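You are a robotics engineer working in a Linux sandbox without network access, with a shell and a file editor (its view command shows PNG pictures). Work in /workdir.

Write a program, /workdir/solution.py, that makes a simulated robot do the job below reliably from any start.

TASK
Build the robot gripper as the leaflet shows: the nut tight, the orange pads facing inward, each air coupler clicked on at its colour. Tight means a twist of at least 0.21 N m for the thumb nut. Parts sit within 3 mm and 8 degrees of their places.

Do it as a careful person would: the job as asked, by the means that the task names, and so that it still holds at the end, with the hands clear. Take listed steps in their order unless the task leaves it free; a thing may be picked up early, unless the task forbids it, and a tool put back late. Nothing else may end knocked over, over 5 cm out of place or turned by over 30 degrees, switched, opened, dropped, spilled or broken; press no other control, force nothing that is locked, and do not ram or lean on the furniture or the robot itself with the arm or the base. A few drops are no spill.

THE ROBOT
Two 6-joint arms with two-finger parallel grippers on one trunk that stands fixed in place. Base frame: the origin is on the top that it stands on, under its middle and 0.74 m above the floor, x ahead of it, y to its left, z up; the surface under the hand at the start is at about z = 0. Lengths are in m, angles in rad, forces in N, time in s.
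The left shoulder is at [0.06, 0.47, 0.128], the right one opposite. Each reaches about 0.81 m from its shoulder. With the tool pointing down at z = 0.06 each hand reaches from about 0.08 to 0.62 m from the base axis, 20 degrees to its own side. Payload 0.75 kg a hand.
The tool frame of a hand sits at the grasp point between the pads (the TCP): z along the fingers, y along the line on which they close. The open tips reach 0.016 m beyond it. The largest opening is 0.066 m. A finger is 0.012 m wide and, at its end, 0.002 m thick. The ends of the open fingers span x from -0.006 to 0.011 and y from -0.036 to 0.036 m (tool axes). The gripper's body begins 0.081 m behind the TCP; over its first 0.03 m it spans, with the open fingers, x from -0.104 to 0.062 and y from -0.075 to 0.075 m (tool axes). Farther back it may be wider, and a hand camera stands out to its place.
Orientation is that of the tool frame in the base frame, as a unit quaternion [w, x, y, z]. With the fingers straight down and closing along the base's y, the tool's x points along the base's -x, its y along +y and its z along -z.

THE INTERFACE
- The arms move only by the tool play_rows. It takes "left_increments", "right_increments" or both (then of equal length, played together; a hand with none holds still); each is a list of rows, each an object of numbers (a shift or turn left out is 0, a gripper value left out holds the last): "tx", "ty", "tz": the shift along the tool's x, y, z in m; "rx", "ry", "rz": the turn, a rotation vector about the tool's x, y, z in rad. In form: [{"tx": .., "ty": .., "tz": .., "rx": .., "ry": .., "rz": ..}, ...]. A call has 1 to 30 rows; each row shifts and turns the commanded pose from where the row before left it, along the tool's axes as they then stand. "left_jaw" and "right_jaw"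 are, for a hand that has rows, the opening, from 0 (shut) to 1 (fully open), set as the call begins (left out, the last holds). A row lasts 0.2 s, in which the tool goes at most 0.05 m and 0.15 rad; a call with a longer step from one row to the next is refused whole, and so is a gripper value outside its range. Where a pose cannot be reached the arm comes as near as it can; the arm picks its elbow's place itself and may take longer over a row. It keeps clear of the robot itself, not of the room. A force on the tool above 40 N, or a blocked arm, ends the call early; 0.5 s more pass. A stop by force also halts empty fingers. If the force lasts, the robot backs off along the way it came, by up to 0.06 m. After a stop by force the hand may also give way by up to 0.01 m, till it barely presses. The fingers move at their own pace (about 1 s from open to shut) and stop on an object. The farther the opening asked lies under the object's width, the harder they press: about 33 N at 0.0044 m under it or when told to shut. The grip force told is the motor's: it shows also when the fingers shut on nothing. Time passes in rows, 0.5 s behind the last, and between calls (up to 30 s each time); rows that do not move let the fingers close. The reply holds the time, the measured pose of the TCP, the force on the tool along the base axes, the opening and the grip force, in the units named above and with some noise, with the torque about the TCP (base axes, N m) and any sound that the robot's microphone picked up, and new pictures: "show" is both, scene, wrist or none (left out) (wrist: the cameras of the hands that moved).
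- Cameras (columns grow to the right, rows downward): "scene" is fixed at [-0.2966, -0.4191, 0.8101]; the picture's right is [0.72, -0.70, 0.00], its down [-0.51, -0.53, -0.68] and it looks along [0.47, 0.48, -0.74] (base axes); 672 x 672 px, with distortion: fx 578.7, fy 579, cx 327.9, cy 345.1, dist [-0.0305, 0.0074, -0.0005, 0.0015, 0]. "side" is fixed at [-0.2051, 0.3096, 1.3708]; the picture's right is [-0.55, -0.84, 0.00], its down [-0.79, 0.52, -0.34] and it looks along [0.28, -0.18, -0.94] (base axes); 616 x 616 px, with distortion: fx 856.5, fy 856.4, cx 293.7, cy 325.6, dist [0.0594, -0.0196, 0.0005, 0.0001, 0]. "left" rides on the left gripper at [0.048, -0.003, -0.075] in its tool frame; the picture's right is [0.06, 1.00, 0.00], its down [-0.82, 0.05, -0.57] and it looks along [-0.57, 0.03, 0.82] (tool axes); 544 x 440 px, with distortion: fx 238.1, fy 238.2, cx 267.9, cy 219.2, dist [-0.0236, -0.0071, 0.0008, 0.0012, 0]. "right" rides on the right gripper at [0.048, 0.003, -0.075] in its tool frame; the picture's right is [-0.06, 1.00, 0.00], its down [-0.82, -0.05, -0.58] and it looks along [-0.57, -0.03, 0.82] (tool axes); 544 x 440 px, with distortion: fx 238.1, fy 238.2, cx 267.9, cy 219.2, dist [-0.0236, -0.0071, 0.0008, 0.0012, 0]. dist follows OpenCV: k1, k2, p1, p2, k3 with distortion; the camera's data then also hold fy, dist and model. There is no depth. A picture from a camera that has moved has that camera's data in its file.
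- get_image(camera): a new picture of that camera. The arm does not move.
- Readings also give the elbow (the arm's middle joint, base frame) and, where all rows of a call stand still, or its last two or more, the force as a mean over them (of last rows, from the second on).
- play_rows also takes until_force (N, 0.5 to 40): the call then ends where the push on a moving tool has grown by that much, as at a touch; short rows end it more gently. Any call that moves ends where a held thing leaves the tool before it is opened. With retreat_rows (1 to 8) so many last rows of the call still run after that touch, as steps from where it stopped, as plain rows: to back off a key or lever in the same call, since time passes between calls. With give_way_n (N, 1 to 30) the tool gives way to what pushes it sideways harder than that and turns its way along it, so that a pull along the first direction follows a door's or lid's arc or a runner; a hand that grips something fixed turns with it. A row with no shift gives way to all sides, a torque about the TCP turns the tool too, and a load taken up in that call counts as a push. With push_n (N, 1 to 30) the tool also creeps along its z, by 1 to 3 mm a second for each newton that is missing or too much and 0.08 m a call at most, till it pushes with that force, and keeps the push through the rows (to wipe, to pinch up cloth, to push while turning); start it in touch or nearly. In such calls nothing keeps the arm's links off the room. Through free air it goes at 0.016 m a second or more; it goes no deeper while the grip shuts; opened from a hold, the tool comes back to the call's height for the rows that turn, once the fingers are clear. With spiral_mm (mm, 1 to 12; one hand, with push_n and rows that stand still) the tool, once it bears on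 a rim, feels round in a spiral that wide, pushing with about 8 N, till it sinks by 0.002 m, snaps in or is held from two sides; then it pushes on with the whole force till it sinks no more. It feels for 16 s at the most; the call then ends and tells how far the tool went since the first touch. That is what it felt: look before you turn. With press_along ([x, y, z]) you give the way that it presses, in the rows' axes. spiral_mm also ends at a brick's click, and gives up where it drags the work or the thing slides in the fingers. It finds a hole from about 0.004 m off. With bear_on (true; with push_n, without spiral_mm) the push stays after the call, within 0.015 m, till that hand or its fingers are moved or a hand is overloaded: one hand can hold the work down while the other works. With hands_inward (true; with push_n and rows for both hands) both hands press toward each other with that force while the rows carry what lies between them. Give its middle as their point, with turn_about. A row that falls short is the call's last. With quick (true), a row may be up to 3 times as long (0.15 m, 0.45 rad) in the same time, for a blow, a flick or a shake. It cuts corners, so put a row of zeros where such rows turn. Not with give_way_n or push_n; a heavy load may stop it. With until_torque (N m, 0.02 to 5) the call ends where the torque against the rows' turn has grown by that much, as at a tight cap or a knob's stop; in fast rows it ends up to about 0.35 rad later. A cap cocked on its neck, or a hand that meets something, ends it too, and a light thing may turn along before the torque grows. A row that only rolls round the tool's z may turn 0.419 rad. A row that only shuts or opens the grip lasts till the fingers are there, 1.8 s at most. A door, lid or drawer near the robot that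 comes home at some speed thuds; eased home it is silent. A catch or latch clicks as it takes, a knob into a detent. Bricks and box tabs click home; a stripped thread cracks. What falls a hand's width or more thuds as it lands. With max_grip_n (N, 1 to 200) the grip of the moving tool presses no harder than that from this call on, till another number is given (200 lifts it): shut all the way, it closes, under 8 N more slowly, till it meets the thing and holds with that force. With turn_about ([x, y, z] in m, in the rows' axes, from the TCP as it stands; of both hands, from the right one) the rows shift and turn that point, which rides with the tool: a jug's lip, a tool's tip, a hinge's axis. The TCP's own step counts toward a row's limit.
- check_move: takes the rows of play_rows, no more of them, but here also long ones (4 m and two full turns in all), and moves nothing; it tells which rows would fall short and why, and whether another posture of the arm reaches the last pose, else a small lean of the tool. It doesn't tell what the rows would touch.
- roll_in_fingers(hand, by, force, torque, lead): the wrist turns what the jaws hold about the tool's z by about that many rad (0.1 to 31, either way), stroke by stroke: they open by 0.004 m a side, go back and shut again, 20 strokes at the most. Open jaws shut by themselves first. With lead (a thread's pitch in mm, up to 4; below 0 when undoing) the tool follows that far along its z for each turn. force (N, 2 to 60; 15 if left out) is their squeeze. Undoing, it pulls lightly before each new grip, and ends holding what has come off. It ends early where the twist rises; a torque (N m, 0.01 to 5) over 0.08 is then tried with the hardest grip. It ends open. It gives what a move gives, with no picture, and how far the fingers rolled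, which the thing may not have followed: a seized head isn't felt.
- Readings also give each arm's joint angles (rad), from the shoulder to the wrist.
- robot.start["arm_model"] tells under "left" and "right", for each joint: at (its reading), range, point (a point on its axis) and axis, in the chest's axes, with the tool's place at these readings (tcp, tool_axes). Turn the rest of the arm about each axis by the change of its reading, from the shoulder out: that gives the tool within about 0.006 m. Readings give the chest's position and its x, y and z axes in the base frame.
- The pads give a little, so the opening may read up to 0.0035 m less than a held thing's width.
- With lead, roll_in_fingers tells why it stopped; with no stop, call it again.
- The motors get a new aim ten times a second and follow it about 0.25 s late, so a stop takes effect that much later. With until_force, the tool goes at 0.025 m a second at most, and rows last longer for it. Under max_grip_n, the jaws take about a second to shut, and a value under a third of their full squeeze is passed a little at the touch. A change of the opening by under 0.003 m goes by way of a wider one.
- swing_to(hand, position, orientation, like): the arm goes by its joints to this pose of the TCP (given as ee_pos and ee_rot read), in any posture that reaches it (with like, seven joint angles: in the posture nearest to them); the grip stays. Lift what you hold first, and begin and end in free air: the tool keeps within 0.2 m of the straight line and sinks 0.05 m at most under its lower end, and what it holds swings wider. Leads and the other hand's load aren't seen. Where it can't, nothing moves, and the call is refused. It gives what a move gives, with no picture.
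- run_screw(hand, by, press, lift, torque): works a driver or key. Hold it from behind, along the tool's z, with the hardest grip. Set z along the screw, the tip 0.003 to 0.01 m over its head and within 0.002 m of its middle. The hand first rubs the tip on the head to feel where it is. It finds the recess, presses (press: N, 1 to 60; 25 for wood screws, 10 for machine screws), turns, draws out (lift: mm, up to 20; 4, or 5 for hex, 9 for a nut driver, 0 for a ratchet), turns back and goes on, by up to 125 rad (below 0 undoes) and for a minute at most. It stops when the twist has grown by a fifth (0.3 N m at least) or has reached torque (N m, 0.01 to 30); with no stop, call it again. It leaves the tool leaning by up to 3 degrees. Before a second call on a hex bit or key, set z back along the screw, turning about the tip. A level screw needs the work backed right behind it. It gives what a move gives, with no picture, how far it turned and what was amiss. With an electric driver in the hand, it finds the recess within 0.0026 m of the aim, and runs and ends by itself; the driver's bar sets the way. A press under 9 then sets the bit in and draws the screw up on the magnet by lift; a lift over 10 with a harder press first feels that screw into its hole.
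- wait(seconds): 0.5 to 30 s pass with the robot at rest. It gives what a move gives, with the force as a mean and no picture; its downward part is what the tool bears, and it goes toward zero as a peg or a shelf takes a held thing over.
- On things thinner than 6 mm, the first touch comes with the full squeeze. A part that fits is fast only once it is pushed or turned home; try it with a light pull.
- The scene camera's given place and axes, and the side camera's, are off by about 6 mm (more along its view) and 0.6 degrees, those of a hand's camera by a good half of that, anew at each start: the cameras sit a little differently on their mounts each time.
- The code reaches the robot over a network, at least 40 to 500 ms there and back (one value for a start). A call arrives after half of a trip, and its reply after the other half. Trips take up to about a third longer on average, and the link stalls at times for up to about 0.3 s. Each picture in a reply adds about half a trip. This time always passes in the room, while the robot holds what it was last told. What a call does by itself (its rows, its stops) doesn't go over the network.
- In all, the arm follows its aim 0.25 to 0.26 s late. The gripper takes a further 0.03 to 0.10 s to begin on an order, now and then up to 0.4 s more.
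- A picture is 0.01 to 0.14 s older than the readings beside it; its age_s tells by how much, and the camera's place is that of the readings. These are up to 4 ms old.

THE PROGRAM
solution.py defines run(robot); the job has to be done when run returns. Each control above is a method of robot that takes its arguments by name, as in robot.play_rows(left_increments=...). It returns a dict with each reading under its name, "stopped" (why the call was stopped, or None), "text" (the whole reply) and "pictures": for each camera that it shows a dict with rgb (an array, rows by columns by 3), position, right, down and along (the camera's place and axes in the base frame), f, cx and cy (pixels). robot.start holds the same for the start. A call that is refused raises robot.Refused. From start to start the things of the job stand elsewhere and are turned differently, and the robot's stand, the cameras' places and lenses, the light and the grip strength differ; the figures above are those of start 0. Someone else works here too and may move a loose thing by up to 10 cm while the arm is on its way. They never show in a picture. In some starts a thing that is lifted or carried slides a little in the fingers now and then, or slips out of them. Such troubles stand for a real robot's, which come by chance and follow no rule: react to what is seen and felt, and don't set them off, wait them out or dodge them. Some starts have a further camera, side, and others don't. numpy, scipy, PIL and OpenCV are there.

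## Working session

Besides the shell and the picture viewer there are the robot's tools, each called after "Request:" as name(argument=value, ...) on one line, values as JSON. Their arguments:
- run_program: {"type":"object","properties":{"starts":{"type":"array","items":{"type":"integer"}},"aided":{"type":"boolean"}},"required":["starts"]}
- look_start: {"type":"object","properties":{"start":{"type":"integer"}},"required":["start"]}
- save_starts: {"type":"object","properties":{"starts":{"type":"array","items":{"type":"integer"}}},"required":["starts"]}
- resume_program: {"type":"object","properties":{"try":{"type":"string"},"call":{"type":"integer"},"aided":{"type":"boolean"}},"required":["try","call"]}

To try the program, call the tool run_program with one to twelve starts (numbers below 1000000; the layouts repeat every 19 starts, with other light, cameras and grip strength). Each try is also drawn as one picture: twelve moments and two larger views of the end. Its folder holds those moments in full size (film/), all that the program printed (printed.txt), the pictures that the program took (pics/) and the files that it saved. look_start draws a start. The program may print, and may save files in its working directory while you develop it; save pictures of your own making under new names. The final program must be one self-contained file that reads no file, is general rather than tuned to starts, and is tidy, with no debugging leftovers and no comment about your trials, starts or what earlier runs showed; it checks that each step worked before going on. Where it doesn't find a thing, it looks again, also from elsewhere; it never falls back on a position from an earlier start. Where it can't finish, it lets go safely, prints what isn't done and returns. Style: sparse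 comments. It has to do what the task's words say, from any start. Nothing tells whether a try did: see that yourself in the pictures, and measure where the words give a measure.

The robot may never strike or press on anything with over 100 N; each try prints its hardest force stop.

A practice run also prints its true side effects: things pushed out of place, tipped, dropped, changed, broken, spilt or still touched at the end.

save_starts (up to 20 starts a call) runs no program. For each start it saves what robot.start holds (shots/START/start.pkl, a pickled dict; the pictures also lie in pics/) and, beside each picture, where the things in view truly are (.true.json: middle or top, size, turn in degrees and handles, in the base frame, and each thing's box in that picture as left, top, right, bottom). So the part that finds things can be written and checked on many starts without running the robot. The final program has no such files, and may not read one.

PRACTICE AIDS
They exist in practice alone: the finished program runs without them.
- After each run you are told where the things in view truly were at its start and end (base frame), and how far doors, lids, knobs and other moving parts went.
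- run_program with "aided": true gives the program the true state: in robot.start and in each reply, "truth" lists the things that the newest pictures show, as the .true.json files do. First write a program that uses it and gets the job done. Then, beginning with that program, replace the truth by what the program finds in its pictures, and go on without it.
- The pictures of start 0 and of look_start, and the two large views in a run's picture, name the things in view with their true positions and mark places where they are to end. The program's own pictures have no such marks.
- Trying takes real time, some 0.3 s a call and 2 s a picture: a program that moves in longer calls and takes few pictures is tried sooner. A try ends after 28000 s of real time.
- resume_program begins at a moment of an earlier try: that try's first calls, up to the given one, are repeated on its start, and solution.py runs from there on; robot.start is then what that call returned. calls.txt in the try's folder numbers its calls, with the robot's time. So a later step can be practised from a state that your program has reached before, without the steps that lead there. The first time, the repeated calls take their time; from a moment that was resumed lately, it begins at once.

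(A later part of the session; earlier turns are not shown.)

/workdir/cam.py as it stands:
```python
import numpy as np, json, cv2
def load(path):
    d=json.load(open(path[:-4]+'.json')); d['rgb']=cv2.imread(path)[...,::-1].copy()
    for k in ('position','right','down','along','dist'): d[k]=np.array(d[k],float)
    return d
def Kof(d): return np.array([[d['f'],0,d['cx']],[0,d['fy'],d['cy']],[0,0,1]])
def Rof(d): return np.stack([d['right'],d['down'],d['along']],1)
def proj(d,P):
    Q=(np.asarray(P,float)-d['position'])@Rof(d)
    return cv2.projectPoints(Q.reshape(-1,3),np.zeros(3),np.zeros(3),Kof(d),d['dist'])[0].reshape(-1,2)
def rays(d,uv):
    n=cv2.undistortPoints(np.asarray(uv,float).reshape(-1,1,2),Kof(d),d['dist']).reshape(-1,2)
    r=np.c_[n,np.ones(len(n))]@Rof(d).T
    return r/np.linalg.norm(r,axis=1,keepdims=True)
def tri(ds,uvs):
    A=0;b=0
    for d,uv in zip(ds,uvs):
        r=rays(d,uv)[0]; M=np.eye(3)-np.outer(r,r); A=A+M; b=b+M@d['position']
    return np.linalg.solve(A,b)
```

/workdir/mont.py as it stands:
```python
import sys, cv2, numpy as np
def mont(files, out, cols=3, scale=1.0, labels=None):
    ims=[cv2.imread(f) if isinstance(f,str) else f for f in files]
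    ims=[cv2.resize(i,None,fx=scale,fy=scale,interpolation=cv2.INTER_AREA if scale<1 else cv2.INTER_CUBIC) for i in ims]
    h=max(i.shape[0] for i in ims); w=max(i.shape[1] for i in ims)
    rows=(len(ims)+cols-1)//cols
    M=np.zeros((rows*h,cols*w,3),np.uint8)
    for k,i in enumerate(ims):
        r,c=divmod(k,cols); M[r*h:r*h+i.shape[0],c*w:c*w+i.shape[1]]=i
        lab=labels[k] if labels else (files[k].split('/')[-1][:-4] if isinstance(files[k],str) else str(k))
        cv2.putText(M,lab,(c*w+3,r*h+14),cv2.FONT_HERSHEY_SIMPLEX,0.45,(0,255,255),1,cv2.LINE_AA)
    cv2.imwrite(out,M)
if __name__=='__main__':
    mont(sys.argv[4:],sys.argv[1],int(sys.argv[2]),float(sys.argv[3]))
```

```bash
cd /workdir; cat runs/004_start7/printed.txt | cut -c1-700 | head -150
```

```text
swing          t=2.7 [-1.   0.3 -2.5] [ 0.46  0.23 -0.46] [0.5, -0.8, 1.3] [1.147, 0.372, 0.0, 1.328, 0.0, 1.452, 1.14] None
time_s: 2.7
left_ee_pos: [0.249, 0.0503, 0.1475]
left_ee_rot: [-0.002, 0.004, 1.0, 0.004]
left_contact_force: [0.5, -0.8, 1.3]
left_torque: [0.02, 0.02, -0.02]
left_width: 0.066
left_grip_force: 0.1
left_joint angles: [1.147, 0.372, 0.0, 1.328, 0.0, 1.452, 1.14]
left_elbow: [0.1281, 0.3201, 0.386]
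right_ee_pos: [0.2501, -0.3485, 0.2463]
right_ee_rot: [-0.007, -0.001, 1.0, -0.004]
right_contact_force: [1.9, 1.5, 1.7]
right_torque: [-0.02, 0.04, -0.06]
right_width: 0.066
right_grip_force: 0.0
right_joint angles: [0.567, -0.428, 0.0, 1.93, 0.002, 1.656, 0.564]
right_elbow: [0.001, -0.508, 0.4262]
chest position: [0.0001, 0.0001, 0.1279]
chest axes: [[1.0, 0.0, 0.0], [0.0, 1.0, 0.0], [0.0, 0.0, 1.0]]
wait           t=5.3 [-0.8  0.6 -3.6] [ 0.57  0.23 -0.23] [-0.2, 0.0, 1.1] [1.147, 0.374, 0.0, 1.33, 0.0, 1.449, 1.141] None
zero           t=6.2 [-0.8  0.6 -3.8] [ 0.57  0.23 -0.23] [-0.4, 0.2, 1.9] [1.147, 0.374, 0.0, 1.33, 0.0, 1.449, 1.141] None
zero           t=7.0 [-0.9  0.7 -4. ] [ 0.57  0.34 -0.23] [-0.2, 0.0, 1.7] [1.147, 0.374, 0.0, 1.33, 0.0, 1.449, 1.141] None
zero           t=7.9 [-1.2  0.7 -4.3] [ 0.57  0.34 -0.23] [0.0, -0.3, 1.1] [1.147, 0.374, 0.0, 1.332, 0.0, 1.449, 1.141] None
time_s: 7.9
left_ee_pos: [0.2488, 0.0507, 0.1457]
left_ee_rot: [-0.003, 0.002, 1.0, 0.005]
left_contact_force: [0.0, -0.3, 1.1]
left_mean force: [0.3, -0.06, 1.15]
left_torque: [0.03, 0.02, -0.03]
left_width: 0.066
left_grip_force: 0.1
left_joint angles: [1.147, 0.374, 0.0, 1.332, 0.0, 1.449, 1.141]
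left_elbow: [0.1281, 0.3201, 0.386]
right_ee_pos: [0.2499, -0.349, 0.2458]
right_ee_rot: [-0.008, -0.001, 1.0, -0.004]
right_contact_force: [0.7, 1.0, 0.9]
right_mean force: [1.08, 1.7, 1.13]
right_torque: [0.0, 0.0, -0.01]
right_width: 0.066
right_grip_force: 0.0
right_joint angles: [0.565, -0.429, 0.0, 1.934, 0.002, 1.656, 0.564]
right_elbow: [0.0001, -0.5079, 0.4259]
left joints allow a turn about the tool's z of: [4.189, -1.92]
chest position: [0.0001, 0.0001, 0.1279]
chest axes: [[1.0, 0.0, 0.0], [0.0, 1.0, 0.0], [0.0, 0.0, 1.0]]
tz -0.002      t=8.7 [-1.4  1.4 -5. ] [ 0.92  0.46 -0.34] [-0.7, 2.8, 0.3] [1.147, 0.375, 0.0, 1.332, 0.0, 1.452, 1.141] None
tz -0.002      t=9.6 [-1.8  2.3 -4.9] [ 1.26  0.46 -0.34] [-0.5, 3.4, 0.4] [1.147, 0.375, 0.0, 1.332, 0.0, 1.459, 1.141] None
tz -0.002      t=10.5 [-2.2  3.3 -4.2] [ 1.49  0.57 -0.23] [-2.2, 2.5, -1.4] [1.147, 0.375, 0.0, 1.328, 0.0, 1.466, 1.141] None
tz -0.002      t=11.4 [-2.4  3.7 -3.7] [ 1.6   0.69 -0.23] [-0.6, 2.6, -1.4] [1.147, 0.375, 0.0, 1.326, 0.0, 1.471, 1.141] None
tz -0.002      t=12.2 [-1.9  2.9 -1.5] [ 1.49  0.57 -0.23] [-1.2, 3.4, -0.5] [1.147, 0.375, 0.0, 1.318, 0.0, 1.477, 1.141] None
tz -0.002      t=13.1 [-1.9  2.7  0.4] [ 1.49  0.57 -0.23] [-1.4, 2.8, -1.8] [1.147, 0.375, 0.0, 1.312, 0.0, 1.482, 1.143] None
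tz -0.002      t=13.9 [-2.2  3.4  0.8] [ 1.72  0.69 -0.23] [-0.9, 3.2, -1.8] [1.147, 0.375, 0.0, 1.311, 0.0, 1.489, 1.143] None
tz -0.002      t=14.7 [-1.8  2.5  4.2] [ 1.6   0.69 -0.23] [-0.4, 3.3, 0.2] [1.147, 0.377, 0.0, 1.299, 0.0, 1.497, 1.143] None
tz 0.002       t=15.6 [-1.4  1.9  4.4] [ 1.38  0.57 -0.23] [-0.6, 1.5, 0.0] [1.147, 0.377, 0.0, 1.299, 0.0, 1.494, 1.143] None
tz 0.002       t=16.5 [-0.7  0.5  4.4] [ 1.03  0.34 -0.23] [0.5, 0.0, 1.2] [1.147, 0.377, 0.0, 1.299, 0.0, 1.487, 1.143] None
tz 0.002       t=17.4 [-0.4 -0.1  3. ] [ 0.8   0.23 -0.23] [0.5, -1.2, 0.9] [1.147, 0.377, 0.0, 1.302, 0.0, 1.478, 1.143] None
tz 0.002       t=18.2 [-0.2 -0.5  2.7] [ 0.69  0.34 -0.23] [0.7, -1.2, 2.1] [1.147, 0.377, 0.0, 1.304, 0.0, 1.475, 1.143] None
tz 0.002       t=19.0 [-0.2 -0.6  1.7] [ 0.57  0.23 -0.23] [-0.7, -0.2, 0.9] [1.147, 0.377, 0.0, 1.307, 0.0, 1.47, 1.143] None
tz 0.002       t=19.9 [-0.5 -0.1 -1. ] [ 0.69  0.34 -0.23] [-0.1, 0.1, 1.1] [1.147, 0.377, 0.0, 1.316, 0.0, 1.463, 1.143] None
tz 0.002       t=20.8 [-0.5 -0.3 -2.7] [ 0.57  0.23 -0.23] [-0.5, -0.4, 1.0] [1.147, 0.377, 0.0, 1.319, 0.0, 1.456, 1.143] None
tz 0.002       t=21.6 [-0.7  0.2 -4.9] [ 0.69  0.34 -0.23] [1.1, -1.5, 0.6] [1.147, 0.377, 0.0, 1.328, 0.0, 1.449, 1.143] None
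tz 0.002       t=22.5 [-0.8  0.4 -6.6] [ 0.69  0.23 -0.23] [-0.1, -1.1, -0.1] [1.147, 0.377, 0.0, 1.333, 0.0, 1.443, 1.143] None
tz 0.002       t=23.3 [-0.8  0.5 -8.6] [ 0.57  0.23 -0.23] [1.0, -0.9, 0.0] [1.147, 0.377, 0.0, 1.34, 0.0, 1.436, 1.143] None
tz 0.002       t=24.2 [-0.6  0.4 -9.9] [ 0.57  0.23 -0.23] [-0.5, -0.3, 2.2] [1.147, 0.377, 0.0, 1.344, 0.0, 1.431, 1.143] None
tz 0.002       t=25.0 [ -0.7   0.2 -11.8] [ 0.46  0.23 -0.23] [0.1, -1.5, 1.0] [1.147, 0.379, 0.0, 1.349, 0.0, 1.422, 1.143] None
tz -0.002      t=25.8 [ -1.1   1.2 -12.2] [ 0.8   0.34 -0.23] [0.4, 1.9, -0.2] [1.147, 0.379, 0.0, 1.349, 0.0, 1.429, 1.143] None
tz -0.002      t=26.7 [ -1.3   2.3 -12.2] [ 1.15  0.46 -0.23] [-0.8, 2.0, -0.8] [1.147, 0.379, 0.0, 1.349, 0.0, 1.435, 1.143] None
tz -0.002      t=27.5 [ -1.8   3.1 -12.1] [ 1.38  0.57 -0.23] [-1.3, 2.5, -0.5] [1.147, 0.379, 0.0, 1.349, 0.0, 1.44, 1.143] None
tz -0.002      t=28.4 [ -2.    3.7 -11.1] [ 1.6   0.57 -0.23] [-0.8, 2.8, -1.7] [1.147, 0.379, 0.0, 1.346, 0.0, 1.445, 1.143] None
tx -0.002      t=29.2 [-1.6  2.6 -9.3] [ 1.26  0.46 -0.23] [-2.3, 3.6, -0.9] [1.147, 0.379, 0.0, 1.34, 0.0, 1.449, 1.143] None
tx -0.002      t=30.1 [-0.3  2.3 -9.3] [ 1.26  0.46 -0.11] [-2.7, 4.7, -0.8] [1.145, 0.38, 0.0, 1.337, 0.0, 1.449, 1.141] None
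tx -0.002      t=31.0 [ 1.8  2.9 -9.2] [ 1.26  0.46 -0.11] [-1.7, 3.3, -1.6] [1.14, 0.382, 0.0, 1.333, 0.0, 1.45, 1.136] None
tx -0.002      t=31.8 [ 3.7  2.8 -9.4] [ 1.26  0.46 -0.11] [-2.0, 3.8, -1.5] [1.136, 0.386, 0.0, 1.33, 0.0, 1.452, 1.134] None
tx -0.002      t=32.7 [ 5.2  2.5 -9. ] [ 1.26  0.46 -0.11] [-1.2, 3.6, -0.9] [1.134, 0.389, 0.0, 1.323, 0.0, 1.454, 1.131] None
tx -0.002      t=33.5 [ 8.1  2.8 -8.7] [ 1.26  0.46 -0.11] [-2.4, 4.2, -0.5] [1.127, 0.391, 0.0, 1.319, 0.0, 1.456, 1.126] None
tx -0.002      t=34.3 [ 9.5  2.7 -8.5] [ 1.26  0.46 -0.11] [-2.4, 3.3, -1.3] [1.126, 0.394, 0.0, 1.312, 0.0, 1.459, 1.122] None
tx -0.002      t=35.1 [11.4  2.4 -7.8] [ 1.26  0.57 -0.11] [-3.1, 3.9, -1.2] [1.122, 0.4, 0.0, 1.304, 0.0, 1.464, 1.119] None
tx 0.002       t=36.0 [12.2  1.8 -8.1] [ 1.26  0.46 -0.11] [-0.5, 1.3, -0.5] [1.121, 0.4, 0.0, 1.302, 0.0, 1.463, 1.119] None
tx 0.002       t=36.9 [12.3  1.6 -8.1] [ 1.26  0.46 -0.11] [0.7, -0.4, 0.2] [1.121, 0.4, 0.0, 1.302, 0.0, 1.461, 1.119] None
tx 0.002       t=37.7 [12.3  1.5 -8.2] [1.15 0.46 0.23] [1.2, -2.1, 0.4] [1.121, 0.4, 0.0, 1.304, 0.0, 1.461, 1.122] None
tx 0.002       t=38.5 [10.5  1.6 -9.8] [1.26 0.46 0.11] [1.4, -2.8, 1.2] [1.124, 0.4, 0.0, 1.309, 0.0, 1.457, 1.126] None
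tx 0.002       t=39.4 [  9.1   1.5 -10.9] [1.38 0.57 0.11] [1.5, -3.0, 1.1] [1.127, 0.4, 0.0, 1.312, 0.0, 1.456, 1.129] None
tx 0.002       t=40.2 [  6.8   1.  -11.7] [1.38 0.57 0.11] [2.2, -3.4, 0.5] [1.133, 0.4, 0.0, 1.316, 0.0, 1.454, 1.133] None
tx 0.002       t=41.1 [  4.9   1.4 -13.4] [1.72 0.69 0.11] [2.2, -4.4, -0.3] [1.134, 0.4, 0.0, 1.323, 0.0, 1.452, 1.136] None
tx 0.002       t=42.0 [  3.3   1.3 -14.8] [1.83 0.69 0.11] [1.7, -4.2, 0.6] [1.14, 0.4, 0.0, 1.328, 0.0, 1.449, 1.14] None
tx 0.002       t=42.8 [  0.9   1.4 -15. ] [1.83 0.69 0.11] [2.9, -3.6, 0.1] [1.143, 0.396, 0.0, 1.332, 0.0, 1.447, 1.145] None
tx 0.002       t=43.7 [ -1.1   1.2 -15.2] [1.83 0.69 0.11] [2.0, -5.4, 0.3] [1.148, 0.394, 0.0, 1.337, 0.0, 1.445, 1.148] None
tx 0.002       t=44.5 [ -3.7   0.6 -14.9] [1.83 0.69 0.11] [2.5, -4.3, 0.7] [1.154, 0.393, 0.0, 1.339, 0.0, 1.445, 1.155] None
tx 0.002       t=45.4 [ -5.5   0.9 -15. ] [1.83 0.69 0.23] [1.3, -4.0, 0.8] [1.155, 0.389, 0.0, 1.344, 0.0, 1.443, 1.157] None
tx -0.002      t=46.2 [ -5.7   1.1 -14.9] [1.83 0.69 0.23] [0.8, -2.6, 0.3] [1.157, 0.387, 0.0, 1.344, 0.0, 1.443, 1.159] None
tx -0.002      t=47.2 [ -5.7   1.2 -14.8] [1.83 0.69 0.23] [0.5, -1.8, 0.2] [1.157, 0.387, 0.0, 1.344, 0.0, 1.443, 1.159] None
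tx -0.002      t=48.1 [ -5.7   1.2 -14.7] [1.83 0.69 0.  ] [-0.2, -2.3, -0.1] [1.157, 0.387, 0.0, 1.344, 0.0, 1.443, 1.155] None
tx -0.002      t=48.9 [ -4.7   1.7 -14.6] [ 1.95  0.69 -0.11] [-1.0, 1.4, -1.1] [1.154, 0.387, 0.0, 1.344, 0.0, 1.445, 1.152] None
ty -0.002      t=49.8 [ -4.    0.7 -12.6] [ 1.72  0.69 -0.11] [-0.7, 2.8, -1.4] [1.154, 0.387, 0.0, 1.337, 0.0, 1.449, 1.152] None
ty -0.002      t=50.6 [-3.1 -1.  -9.4] [ 1.38  0.46 -0.11] [-2.3, 4.2, 0.3] [1.154, 0.389, 0.0, 1.325, 0.0, 1.452, 1.152] None
ty -0.002      t=51.5 [-2.5 -2.6 -8.9] [ 1.38  0.46 -0.11] [-1.9, 3.4, -1.1] [1.154, 0.394, 0.0, 1.316, 0.0, 1.457, 1.152] None
ty -0.002      t=52.3 [-1.7 -4.  -9.9] [ 1.38  0.46 -0.11] [-1.9, 3.7, -1.1] [1.154, 0.401, 0.0, 1.306, 0.0, 1.461, 1.152] None
ty -0.002      t=53.1 [-1.1 -5.4 -9.2] [ 1.38  0.46 -0.11] [-1.2, 4.4, -1.4] [1.154, 0.405, 0.0, 1.297, 0.0, 1.464, 1.152] None
ty -0.002      t=54.0 [ 0.  -7.8 -9.2] [1.38 0.46 0.11] [-1.6, 3.9, -1.1] [1.154, 0.415, 0.0, 1.283, 0.0, 1.47, 1.154] None
ty -0.002      t=54.8 [ 0.4 -9.2 -9.1] [1.38 0.46 0.11] [-1.6, 3.5, -1.0] [1.154, 0.421, 0.0, 1.274, 0.0, 1.473, 1.155] None
ty -0.002      t=55.6 [  1.  -10.6  -9.3] [1.26 0.46 0.11] [-1.9, 3.9, -1.3] [1.154, 0.426, 0.0, 1.265, 0.0, 1.475, 1.155] None
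ty 0.002       t=56.5 [  1.1 -10.8  -9.3] [1.26 0.46 0.11] [-0.3, 0.7, 0.4] [1.154, 0.426, 0.0, 1.265, 0.0, 1.475, 1.155] None
ty 0.002       t=57.3 [  1.  -10.7 -10.8] [1.26 0.46 0.11] [1.8, -3.0, 0.5] [1.154, 0.426, 0.0, 1.271, 0.0, 1.47, 1.155] None
ty 0.002       t=58.1 [  0.2  -9.  -13. ] [1.6  0.57 0.11] [1.4, -3.4, 0.6] [1.154, 0.426, 0.0, 1.279, 0.0, 1.468, 1.155] None
ty 0.002       t=59.0 [ -0.3  -7.8 -15.5] [1.83 0.69 0.11] [2.0, -4.6, 0.9] [1.154, 0.426, 0.0, 1.288, 0.0, 1.464, 1.155] None
ty 0.002       t=59.8 [ -1.2  -6.  -16. ] [1.83 0.69 0.11] [1.5, -3.9, 1.0] [1.154, 0.419, 0.0, 1.299, 0.0, 1.459, 1.155] None
ty 0.002       t=60.7 [ -1.9  -3.9 -15.2] [1.95 0.69 0.  ] [1.3, -4.7, 0.8] [1.154, 0.41, 0.0, 1.311, -0.002, 1.456, 1.152] None
ty 0.002       t=61.5 [ -2.7  -3.  -14.1] [ 1.83  0.69 -0.11] [1.1, -4.8, -0.1] [1.154, 0.405, 0.0, 1.316, -0.002, 1.456, 1.152] None
ty 0.002       t=62.4 [ -2.5  -1.2 -14.9] [ 1.83  0.69 -0.11] [2.9, -4.2, -0.6] [1.152, 0.4, 0.0, 1.328, -0.002, 1.449, 1.15] None
ty 0.002       t=63.2 [ -2.6   0.9 -15. ] [ 1.83  0.69 -0.11] [1.3, -4.2, 0.2] [1.15, 0.393, 0.0, 1.337, -0.002, 1.445, 1.148] None
ty 0.002       t=64.1 [ -2.6   2.4 -15. ] [ 1.83  0.69 -0.11] [1.6, -3.8, 0.8] [1.148, 0.387, 0.0, 1.346, -0.002, 1.443, 1.147] None
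ty 0.002       t=65.0 [ -2.6   4.3 -14.7] [ 1.83  0.69 -0.11] [1.4, -3.5, 0.4] [1.148, 0.38, 0.0, 1.354, -0.002, 1.44, 1.145] None
ty 0.002       t=65.8 [ -2.7   6.6 -14.6] [ 1.83  0.69 -0.11] [1.3, -4.6, 0.3] [1.147, 0.374, 0.0, 1.367, -0.002, 1.436, 1.143] None
ty -0.002      t=66.7 [ -2.8   6.9 -14.3] [ 1.95  0.8  -0.11] [-0.5, 0.3, -1.3] [1.147, 0.374, 0.0, 1.367, -0.002, 1.438, 1.143] None
ty -0.002      t=67.6 [ -3.    6.9 -13.1] [ 1.95  0.8  -0.11] [-1.3, 1.5, -0.9] [1.145, 0.374, 0.0, 1.361, -0.002, 1.442, 1.143] None
ty -0.002      t=68.5 [ -2.1   5.7 -10.9] [ 1.6   0.57 -0.11] [-1.9, 3.2, -1.1] [1.145, 0.374, 0.0, 1.354, -0.002, 1.443, 1.143] None
ty -0.002      t=69.3 [-1.2  3.7 -8.5] [ 1.26  0.46 -0.11] [-0.8, 3.5, -1.8] [1.145, 0.375, 0.0, 1.344, -0.002, 1.447, 1.143] None
rz -0.01       t=70.1 [-1.   2.9 -8.5] [1.15 0.46 0.23] [-0.5, 1.7, 0.3] [1.145, 0.375, 0.0, 1.344, 0.0, 1.445, 1.148] None
rz -0.01       t=71.0 [-1.5  2.9 -8.3] [1.26 0.69 0.8 ] [-1.7, 3.3, -1.8] [1.145, 0.377, 0.0, 1.339, 0.002, 1.452, 1.159] None
rz -0.01       t=71.8 [-1.4  2.4 -8.2] [1.15 0.69 1.37] [-1.0, 1.6, 0.0] [1.145, 0.377, 0.0, 1.339, 0.002, 1.45, 1.169] None
rz -0.01       t=72.7 [-0.6  2.2 -8.1] [1.15 0.34 2.41] [0.6, 0.1, -0.1] [1.145, 0.377, 0.0, 1.339, -0.002, 1.447, 1.187] None
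rz 0.01        t=73.5 [-1.1  1.9 -8.1] [1.03 0.46 2.06] [-0.2, 1.3, 0.1] [1.145, 0.377, 0.0, 1.339, 0.002, 1.447, 1.182] None
rz 0.01        t=74.4 [-0.7  2.7 -8.2] [1.26 0.57 1.49] [-1.5, 3.2, -0.4] [1.145, 0.379, 0.0, 1.337, 0.0, 1.45, 1.171] None
rz 0.01        t=75.2 [-0.4  1.6 -8.4] [0.92 0.46 0.69] [0.2, -0.7, 0.6] [1.145, 0.379, 0.0, 1.337, 0.0, 1.443, 1.157] None
rz 0.01        t=76.1 [-0.8  1.5 -8.4] [0.92 0.46 0.34] [-0.5, 2.1, -0.8] [1.145, 0.379, 0.0, 1.337, 0.002, 1.443, 1.152] None
rz 0.01        t=76.9 [-0.6  2.3 -8.1] [ 1.15  0.57 -0.23] [-0.4, 0.9, 0.4] [1.145, 0.379, 0.0, 1.337, 0.0, 1.447, 1.141] None
rz 0.01        t=77.8 [-1.1  2.4 -8.1] [ 1.26  0.57 -1.03] [-1.4, 2.8, -0.5] [1.145, 0.379, 0.0, 1.337, 0.002, 1.45, 1.127] None
rz -0.01       t=78.6 [-0.8  1.1 -8.3] [ 0.8   0.46 -0.8 ] [-0.4, -0.3, 1.1] [1.145, 0.379, 0.0, 1.337, 0.002, 1.443, 1.129] None
rz -0.01       t=79.5 [-0.5  1.6 -8.1] [ 1.03  0.46 -0.46] [-1.1, 1.6, 0.3] [1.145, 0.379, 0.0, 1.337, 0.0, 1.445, 1.136] None
rx -0.01       t=80.3 [-0.7  2.  -8.1] [ 1.26  0.46 -0.11] [0.0, 2.0, 0.0] [1.145, 0.379, 0.0, 1.337, 0.0, 1.449, 1.143] None
rx -0.01       t=81.1 [-1.   3.9 -9.2] [ 2.18  0.8  -0.11] [-1.7, 4.0, -1.8] [1.147, 0.387, 0.0, 1.328, -0.002, 1.468, 1.143] None
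rx -0.01       t=82.0 [-0.6  4.  -8.5] [ 2.64  0.92 -0.11] [-2.0, 3.6, -1.4] [1.147, 0.391, 0.0, 1.319, -0.005, 1.48, 1.143] None
rx -0.01       t=82.8 [ 0.1  5.1 -8.2] [3.44 0.46 0.  ] [-0.7, 3.7, -1.3] [1.148, 0.396, 0.0, 1.311, -0.016, 1.492, 1.148] None
rx 0.01        t=83.6 [ 0.3  4.5 -8.6] [3.21 0.34 0.  ] [-2.3, 2.7, -0.6] [1.148, 0.396, 0.0, 1.311, -0.016, 1.489, 1.148] None
rx 0.01        t=84.5 [ 0.2  1.1 -8.5] [2.29 0.46 0.  ] [1.3, -1.2, 0.9] [1.148, 0.396, 0.0, 1.311, -0.009, 1.473, 1.148] None
rx 0.01        t=85.3 [ 0.4  0.6 -9.6] [2.06 0.34 0.  ] [1.3, -3.1, 1.3] [1.148, 0.396, 0.0, 1.314, -0.009, 1.466, 1.148] None
rx 0.01        t=86.2 [ -0.9  -0.9 -10.6] [1.6  0.69 0.11] [1.3, -4.8, 0.8] [1.148, 0.396, 0.0, 1.318, 0.0, 1.459, 1.148] None
rx 0.01        t=87.0 [ -1.3   0.1 -15.5] [1.6  0.69 0.11] [2.0, -4.3, 0.4] [1.148, 0.394, 0.0, 1.337, 0.0, 1.44, 1.148] None
rx 0.01        t=87.8 [ -2.1  -0.1 -15.4] [0.8  0.57 0.  ] [0.7, -3.8, 0.9] [1.148, 0.386, 0.0, 1.351, 0.005, 1.422, 1.147] None
rx -0.01       t=88.8 [ -2.3   1.1 -15.4] [1.15 0.8  0.  ] [-0.2, -1.0, 0.0] [1.148, 0.386, 0.0, 1.351, 0.005, 1.429, 1.147] None
rx -0.01       t=89.7 [ -2.3   3.1 -14.1] [1.83 0.8  0.  ] [-0.8, 2.1, -1.5] [1.148, 0.386, 0.0, 1.347, 0.0, 1.445, 1.147] None
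ry -0.01       t=90.5 [ -1.5   3.8 -13.7] [ 2.06  0.46 -0.11] [-0.8, 2.4, -0.6] [1.148, 0.386, 0.0, 1.346, -0.005, 1.445, 1.147] None
ry -0.01       t=91.4 [  0.9   3.3 -13.8] [ 1.95 -0.23  0.  ] [1.3, -1.1, -0.7] [1.148, 0.386, 0.0, 1.346, -0.016, 1.44, 1.15] None
ry -0.01       t=92.2 [  1.4   1.7 -13.5] [ 1.6  -0.92  0.11] [1.9, -2.9, 0.7] [1.152, 0.384, 0.0, 1.346, -0.024, 1.431, 1.157] None
ry -0.01       t=93.1 [  2.3   2.  -13.6] [ 1.83 -1.15  0.23] [1.8, -3.1, 0.5] [1.154, 0.384, 0.0, 1.346, -0.031, 1.431, 1.162] None
ry 0.01        t=94.0 [  2.2   2.  -13.5] [ 1.83 -1.15  0.23] [1.4, -2.9, -0.1] [1.154, 0.384, 0.0, 1.346, -0.031, 1.431, 1.162] None
ry 0.01        t=94.8 [ -0.2   1.8 -13.2] [ 1.72 -0.46  0.11] [0.6, -1.0, -0.7] [1.154, 0.384, 0.0, 1.346, -0.019, 1.435, 1.157] None
ry 0.01        t=95.6 [ -2.3   1.3 -13.1] [1.49 0.   0.23] [0.0, -0.6, -0.8] [1.154, 0.384, 0.0, 1.346, -0.009, 1.436, 1.157] None
ry 0.01        t=96.5 [ -3.5   1.5 -13.1] [1.49 0.57 0.  ] [-1.8, 0.2, -1.2] [1.152, 0.384, 0.0, 1.346, 0.0, 1.44, 1.152] None
```

```bash
cd /workdir; tail -n 32 runs/004_start7/printed.txt | cut -c1-330 | tail -n 8; ls runs/004_start7/pics; cat > solution.py <<'E'
import numpy as np, pickle, cv2, time
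from scipy.spatial.transform import Rotation as Rot
def q2R(q): return Rot.from_quat([q[1],q[2],q[3],q[0]]).as_matrix()
def R2q(R):
    q=Rot.from_matrix(R).as_quat(); return [float(q[3]),float(q[0]),float(q[1]),float(q[2])]
DOWN=np.diag([-1.,1,-1])
def rv(*v): return Rot.from_rotvec(v).as_matrix()
def run(robot):
    s=robot.start; T={}
    for t in s['truth']: T.setdefault(t['name'],[]).append(t)
    log=[]; t0=time.time()
    def shot(h,p,R,tag):
        try: r=robot.swing_to(hand=h,position=[float(v) for v in p],orientation=R2q(R))
        except robot.Refused as e:
            print(tag,'refused'); return
        robot.wait(seconds=0.5)
        r=robot.get_image(camera=h); log.append(dict(hand=h,tag=tag,r=r,p=p,R=R))
    def park(h): robot.swing_to(hand=h,position=[0.25,0.35 if h=='left' else -0.35,0.25],orientation=R2q(DOWN))
    park('left'); park('right')
    b=np.array(T['gripper body'][0]['centre'])*[1,1,0]
    for h,sg,things in (('left',-1,[('piston',0),('bronze ring',0),('thumb nut',0),('round cover',0),('jaw slide',1)]),('right',1,[('gripper finger',1),('blue air coupler',0),('jaw sensor',0),('red air coupler',0)])):
        for a in (-120,-60,0,60,120):
            for z,off in ((0.105,0.035),(0.17,0.02)):
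                Rz=rv(0,0,np.radians(a+sg*60))
                shot(h,b+[0,0,z]+Rz@[off,0,0],Rz@DOWN,'gripper body')
        for name,i in things:
            t=T[name][i]; c=np.array(t['centre'])
            sh=np.array([0.06,-0.47*sg]); az=np.arctan2(*(c[:2]-sh)[::-1])
            for a in (-100,0,100):
                Rz=rv(0,0,az+np.radians(a))
                shot(h,c*[1,1,0]+[0,0,max(0.065,t['size'][2]+0.04)+(0.02 if sg>0 else 0)]+Rz@[-0.005,0,0],Rz@DOWN,name)
            shot(h,c*[1,1,0]+[0,0,0.15],Rz@DOWN,name)
        park(h)
    print(time.time()-t0)
    pickle.dump(dict(start=s,log=log),open('log.pkl','wb'))
E
```

```text
ry 0.01        t=96.5 [ -3.5   1.5 -13.1] [1.49 0.57 0.  ] [-1.8, 0.2, -1.2] [1.152, 0.384, 0.0, 1.346, 0.0, 1.44, 1.152] None
ry 0.01        t=97.3 [ -4.4   2.3 -12.8] [ 1.6   1.15 -0.23] [-1.2, 2.2, -1.7] [1.15, 0.384, 0.0, 1.346, 0.007, 1.447, 1.143] None
ry 0.01        t=98.3 [ -4.5   2.2 -11.5] [ 1.37  1.6  -0.46] [-1.3, 3.1, -2.4] [1.147, 0.384, 0.0, 1.34, 0.016, 1.452, 1.136] None
ry -0.01       t=99.2 [ -3.9   2.5 -10.7] [ 1.49  1.49 -0.46] [-0.8, 3.3, -0.7] [1.145, 0.384, 0.0, 1.337, 0.014, 1.456, 1.136] None
ry -0.01       t=100.0 [ -1.5   2.3 -10.4] [ 1.49  0.8  -0.23] [-0.1, 1.4, -0.9] [1.145, 0.384, 0.0, 1.335, 0.003, 1.452, 1.141] None
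taken
[{'name': 'gripper body', 'centre': [0.246, -0.042, 0.038], 'size': [0.124, 0.124, 0.076], 'yaw': -106.0, 'tilt': 0, 'foot_top_z': [0.0, 0.076]}, {'name': 'piston', 'centre': [0.172, 0.083, 0.014], 'size': [0.036, 0.036, 0.027], 'yaw': 32.0, 'tilt': 0, 'foot_top_z': [0.0, 0.027]}, {'name': 'bronze ring', 'centre': [0.282, 0.198,
{'stopped': None, 'text': 'left hand would fall short: row 1 (row 1: the arm is stretched; short by 0.312 m and 0.0 rad; no clear posture reaches the last pose from here)', 'left hand would fall short': 'row 1 (row 1: the arm is stretched; short by 0.312 m and 0.0 rad; no clear posture reaches the last pose from here)', 'truth':
000_left.json
000_left.png
000_right.json
000_right.png
000_scene.json
000_scene.png
000_side.json
000_side.png
134_left.json
134_left.png
```

Request:
run_program(starts=[7], aided=true)

```text
start 7: the program ran to its end; ended at 180 s after 164 calls; force stops 0; side effects: none; picture: runs/005_start7/film.png
truly, at the start (base frame, m): gripper body middle [0.246, -0.042, 0.038], turned -106.0 degrees; piston middle [0.172, 0.083, 0.014], turned 32.0 degrees; bronze ring middle [0.282, 0.198, 0.007], turned -87.0 degrees; jaw slide middle [0.079, -0.055, 0.013], turned -171.0 degrees; gripper finger middle [0.251, -0.329, 0.026], turned -165.0 degrees; jaw slide middle [0.101, 0.351, 0.013], turned 6.0 degrees; gripper finger middle [0.253, -0.175, 0.026], turned -126.0 degrees; jaw slide middle [0.046, 0.187, 0.013], turned -135.0 degrees; gripper finger middle [0.341, -0.322, 0.026], turned -99.0 degrees; round cover middle [0.329, 0.39, 0.005], turned 51.0 degrees; jaw sensor middle [0.144, -0.107, 0.021], turned -82.0 degrees; thumb nut middle [0.255, 0.105, 0.009], turned 81.0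 degrees; blue air coupler middle [0.198, -0.174, 0.014], turned 137.0 degrees; red air coupler middle [0.364, -0.243, 0.014], turned 129.0 degrees; gripper leaflet middle [0.456, 0.019, 0.133], turned -88.0 degrees; parts bin middle [0.535, -0.47, 0.063], turned -90.0 degrees
truly, at the end (base frame, m): gripper body middle [0.246, -0.042, 0.038], turned -106.0 degrees; piston middle [0.172, 0.083, 0.014], turned 32.0 degrees; bronze ring middle [0.282, 0.198, 0.007], turned -87.0 degrees; jaw slide middle [0.079, -0.055, 0.013], turned -171.0 degrees; gripper finger middle [0.251, -0.329, 0.026], turned -165.0 degrees; jaw slide middle [0.101, 0.351, 0.013], turned 6.0 degrees; gripper finger middle [0.253, -0.175, 0.026], turned -126.0 degrees; jaw slide middle [0.046, 0.187, 0.013], turned -135.0 degrees; gripper finger middle [0.341, -0.322, 0.026], turned -99.0 degrees; round cover middle [0.329, 0.39, 0.005], turned 51.0 degrees; jaw sensor middle [0.144, -0.107, 0.021], turned -82.0 degrees; thumb nut middle [0.255, 0.105, 0.009], turned 81.0 degrees; blue air coupler middle [0.198, -0.174, 0.014], turned 137.0 degrees; red air coupler middle [0.364, -0.243, 0.014], turned 129.0 degrees; parts bin middle [0.535, -0.47, 0.063], turned -90.0 degrees; gripper leaflet middle [0.456, 0.019, 0.133], turned -88.0 degrees
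gripper body refused
jaw slide refused
jaw slide refused
jaw slide refused
190.9303162097931
```

```bash
cd /workdir; ls runs/005_start7; python3 - <<'E'
from mont import *
import pickle
D=pickle.load(open('runs/005_start7/log.pkl','rb')); L=D['log']
print([(i,l['tag'][-5:]) for i,l in enumerate(L)])
print(L[0]['r'].keys(), L[0]['r']['truth'][:2])
ims=[l['r']['pictures'][l['hand']]['rgb'][...,::-1] for l in L]
mont([ims[i] for i in (0,1,2,4,6,8)],'v/a.png',3,1.2,[str(i) for i in (0,1,2,4,6,8)])
E
```

```text
calls.txt
film
film.png
log.pkl
pics
printed.txt
solution.py
[(0, ' body'), (1, ' body'), (2, ' body'), (3, ' body'), (4, ' body'), (5, ' body'), (6, ' body'), (7, ' body'), (8, ' body'), (9, 'iston'), (10, 'iston'), (11, 'iston'), (12, 'iston'), (13, ' ring'), (14, ' ring'), (15, ' ring'), (16, ' ring'), (17, 'b nut'), (18, 'b nut'), (19, 'b nut'), (20, 'b nut'), (21, 'cover'), (22, 'cover'), (23, 'cover'), (24, 'cover'), (25, 'slide'), (26, ' body'), (27, ' body'), (28, ' body'), (29, ' body'), (30, ' body'), (31, ' body'), (32, ' body'), (33, ' body'), (34, ' body'), (35, ' body'), (36, 'inger'), (37, 'inger'), (38, 'inger'), (39, 'inger'), (40, 'upler'), (41, 'upler'), (42, 'upler'), (43, 'upler'), (44, 'ensor'), (45, 'ensor'), (46, 'ensor'), (47, 'ensor'), (48, 'upler'), (49, 'upler'), (50, 'upler'), (51, 'upler')]
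dict_keys(['stopped', 'text', 'taken', 'truth', 'pictures']) [{'name': 'gripper body', 'centre': [0.246, -0.042, 0.038], 'size': [0.124, 0.124, 0.076], 'yaw': -106.0, 'tilt': 0, 'foot_top_z': [0.0, 0.076]}, {'name': 'piston', 'centre': [0.172, 0.083, 0.014], 'size': [0.036, 0.036, 0.027], 'yaw': 32.0, 'tilt': 0, 'foot_top_z': [0.0, 0.027]}]
```

View /workdir/v/a.png

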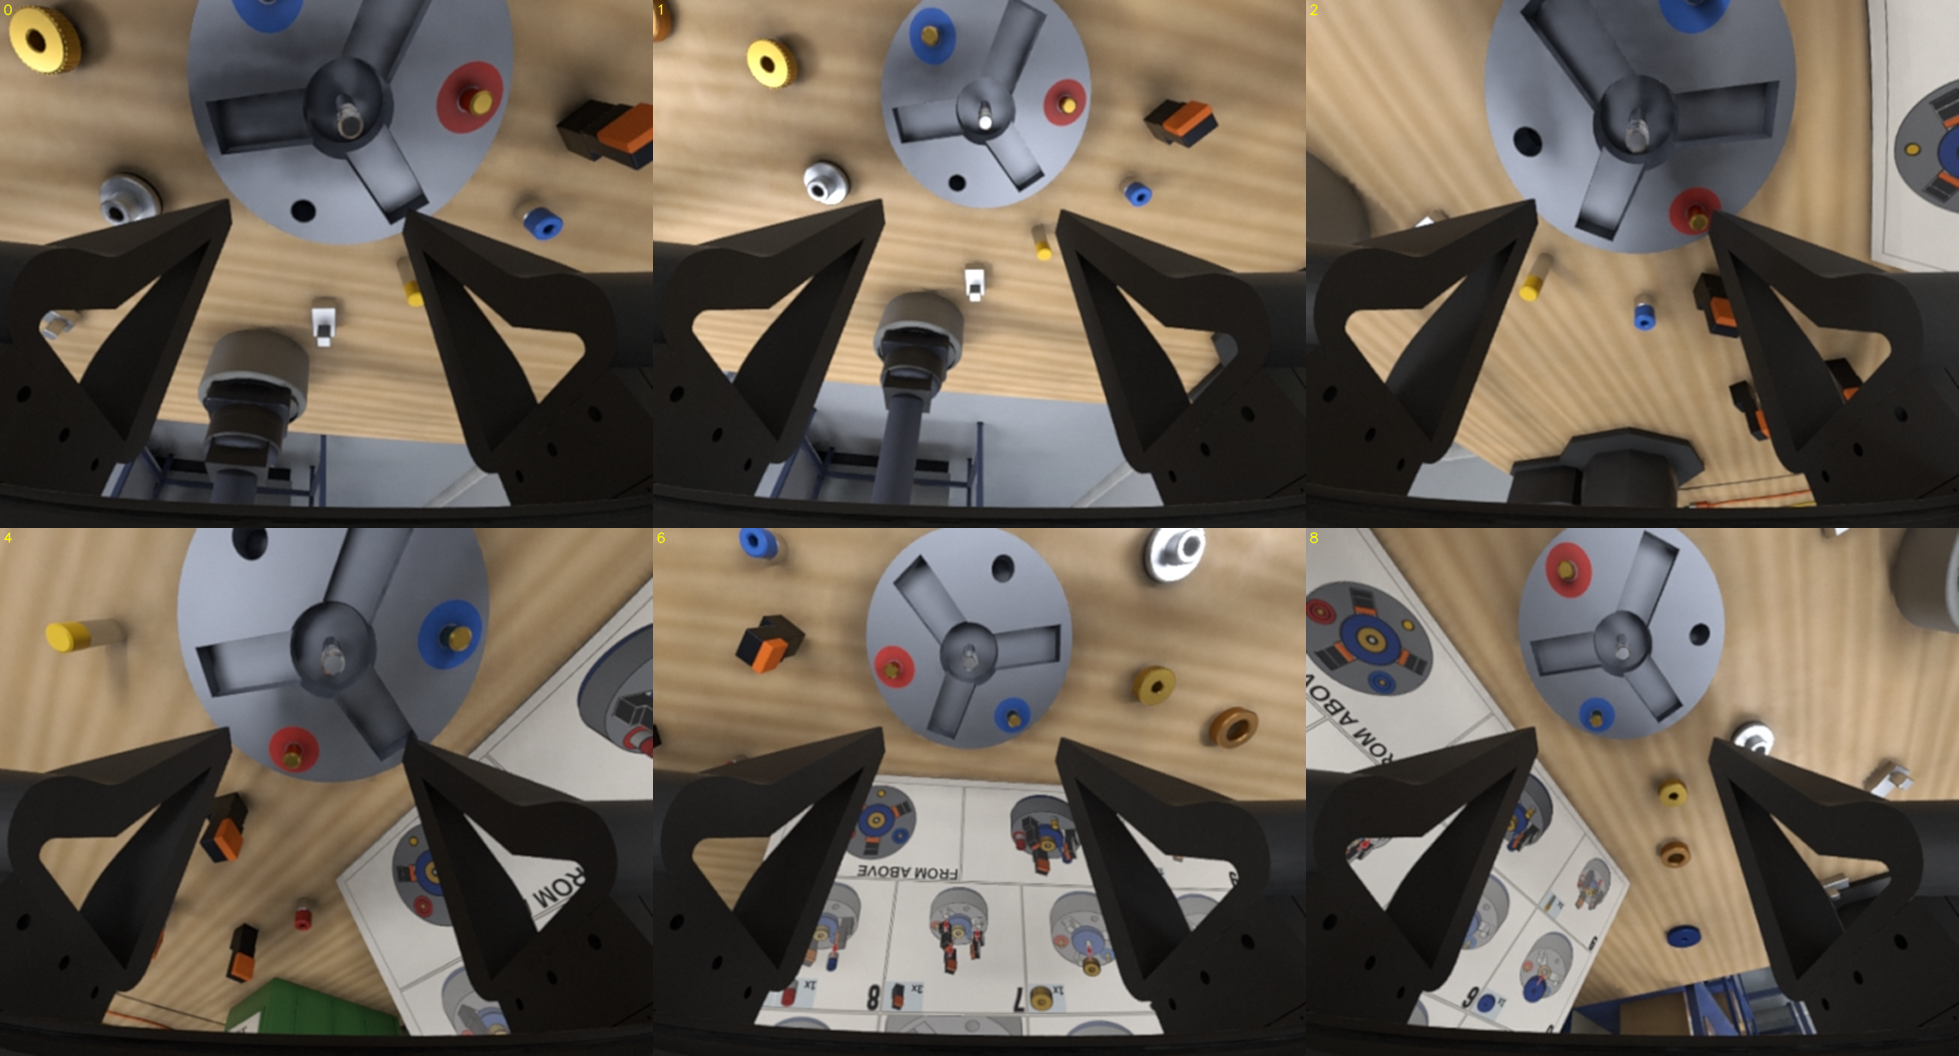

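```bash
cd /workdir; python3 - <<'E'
from mont import *
from cam import *
import pickle
D=pickle.load(open('runs/005_start7/log.pkl','rb')); L=D['log']
T=D['start']['truth']
ims=[];labs=[]
for i,l in enumerate(L):
    if l['tag']=='gripper body' or l['p'][2]>0.14 and l['tag']!='jaw slide': continue
    d=l['r']['pictures'][l['hand']]
    c=min([t['centre'] for t in T if t['name']==l['tag']],key=lambda c:np.linalg.norm(np.array(c[:2])-l['p'][:2]))
    u,v=proj(d,c)[0].astype(int)
    im=cv2.copyMakeBorder(d['rgb'][...,::-1],80,80,80,80,0)[v+15:v+145,u+15:u+145]
    ims.append(im);labs.append(str(i))
mont(ims,'v/a.png',5,3,labs)
E
```

```text
(no output)
```

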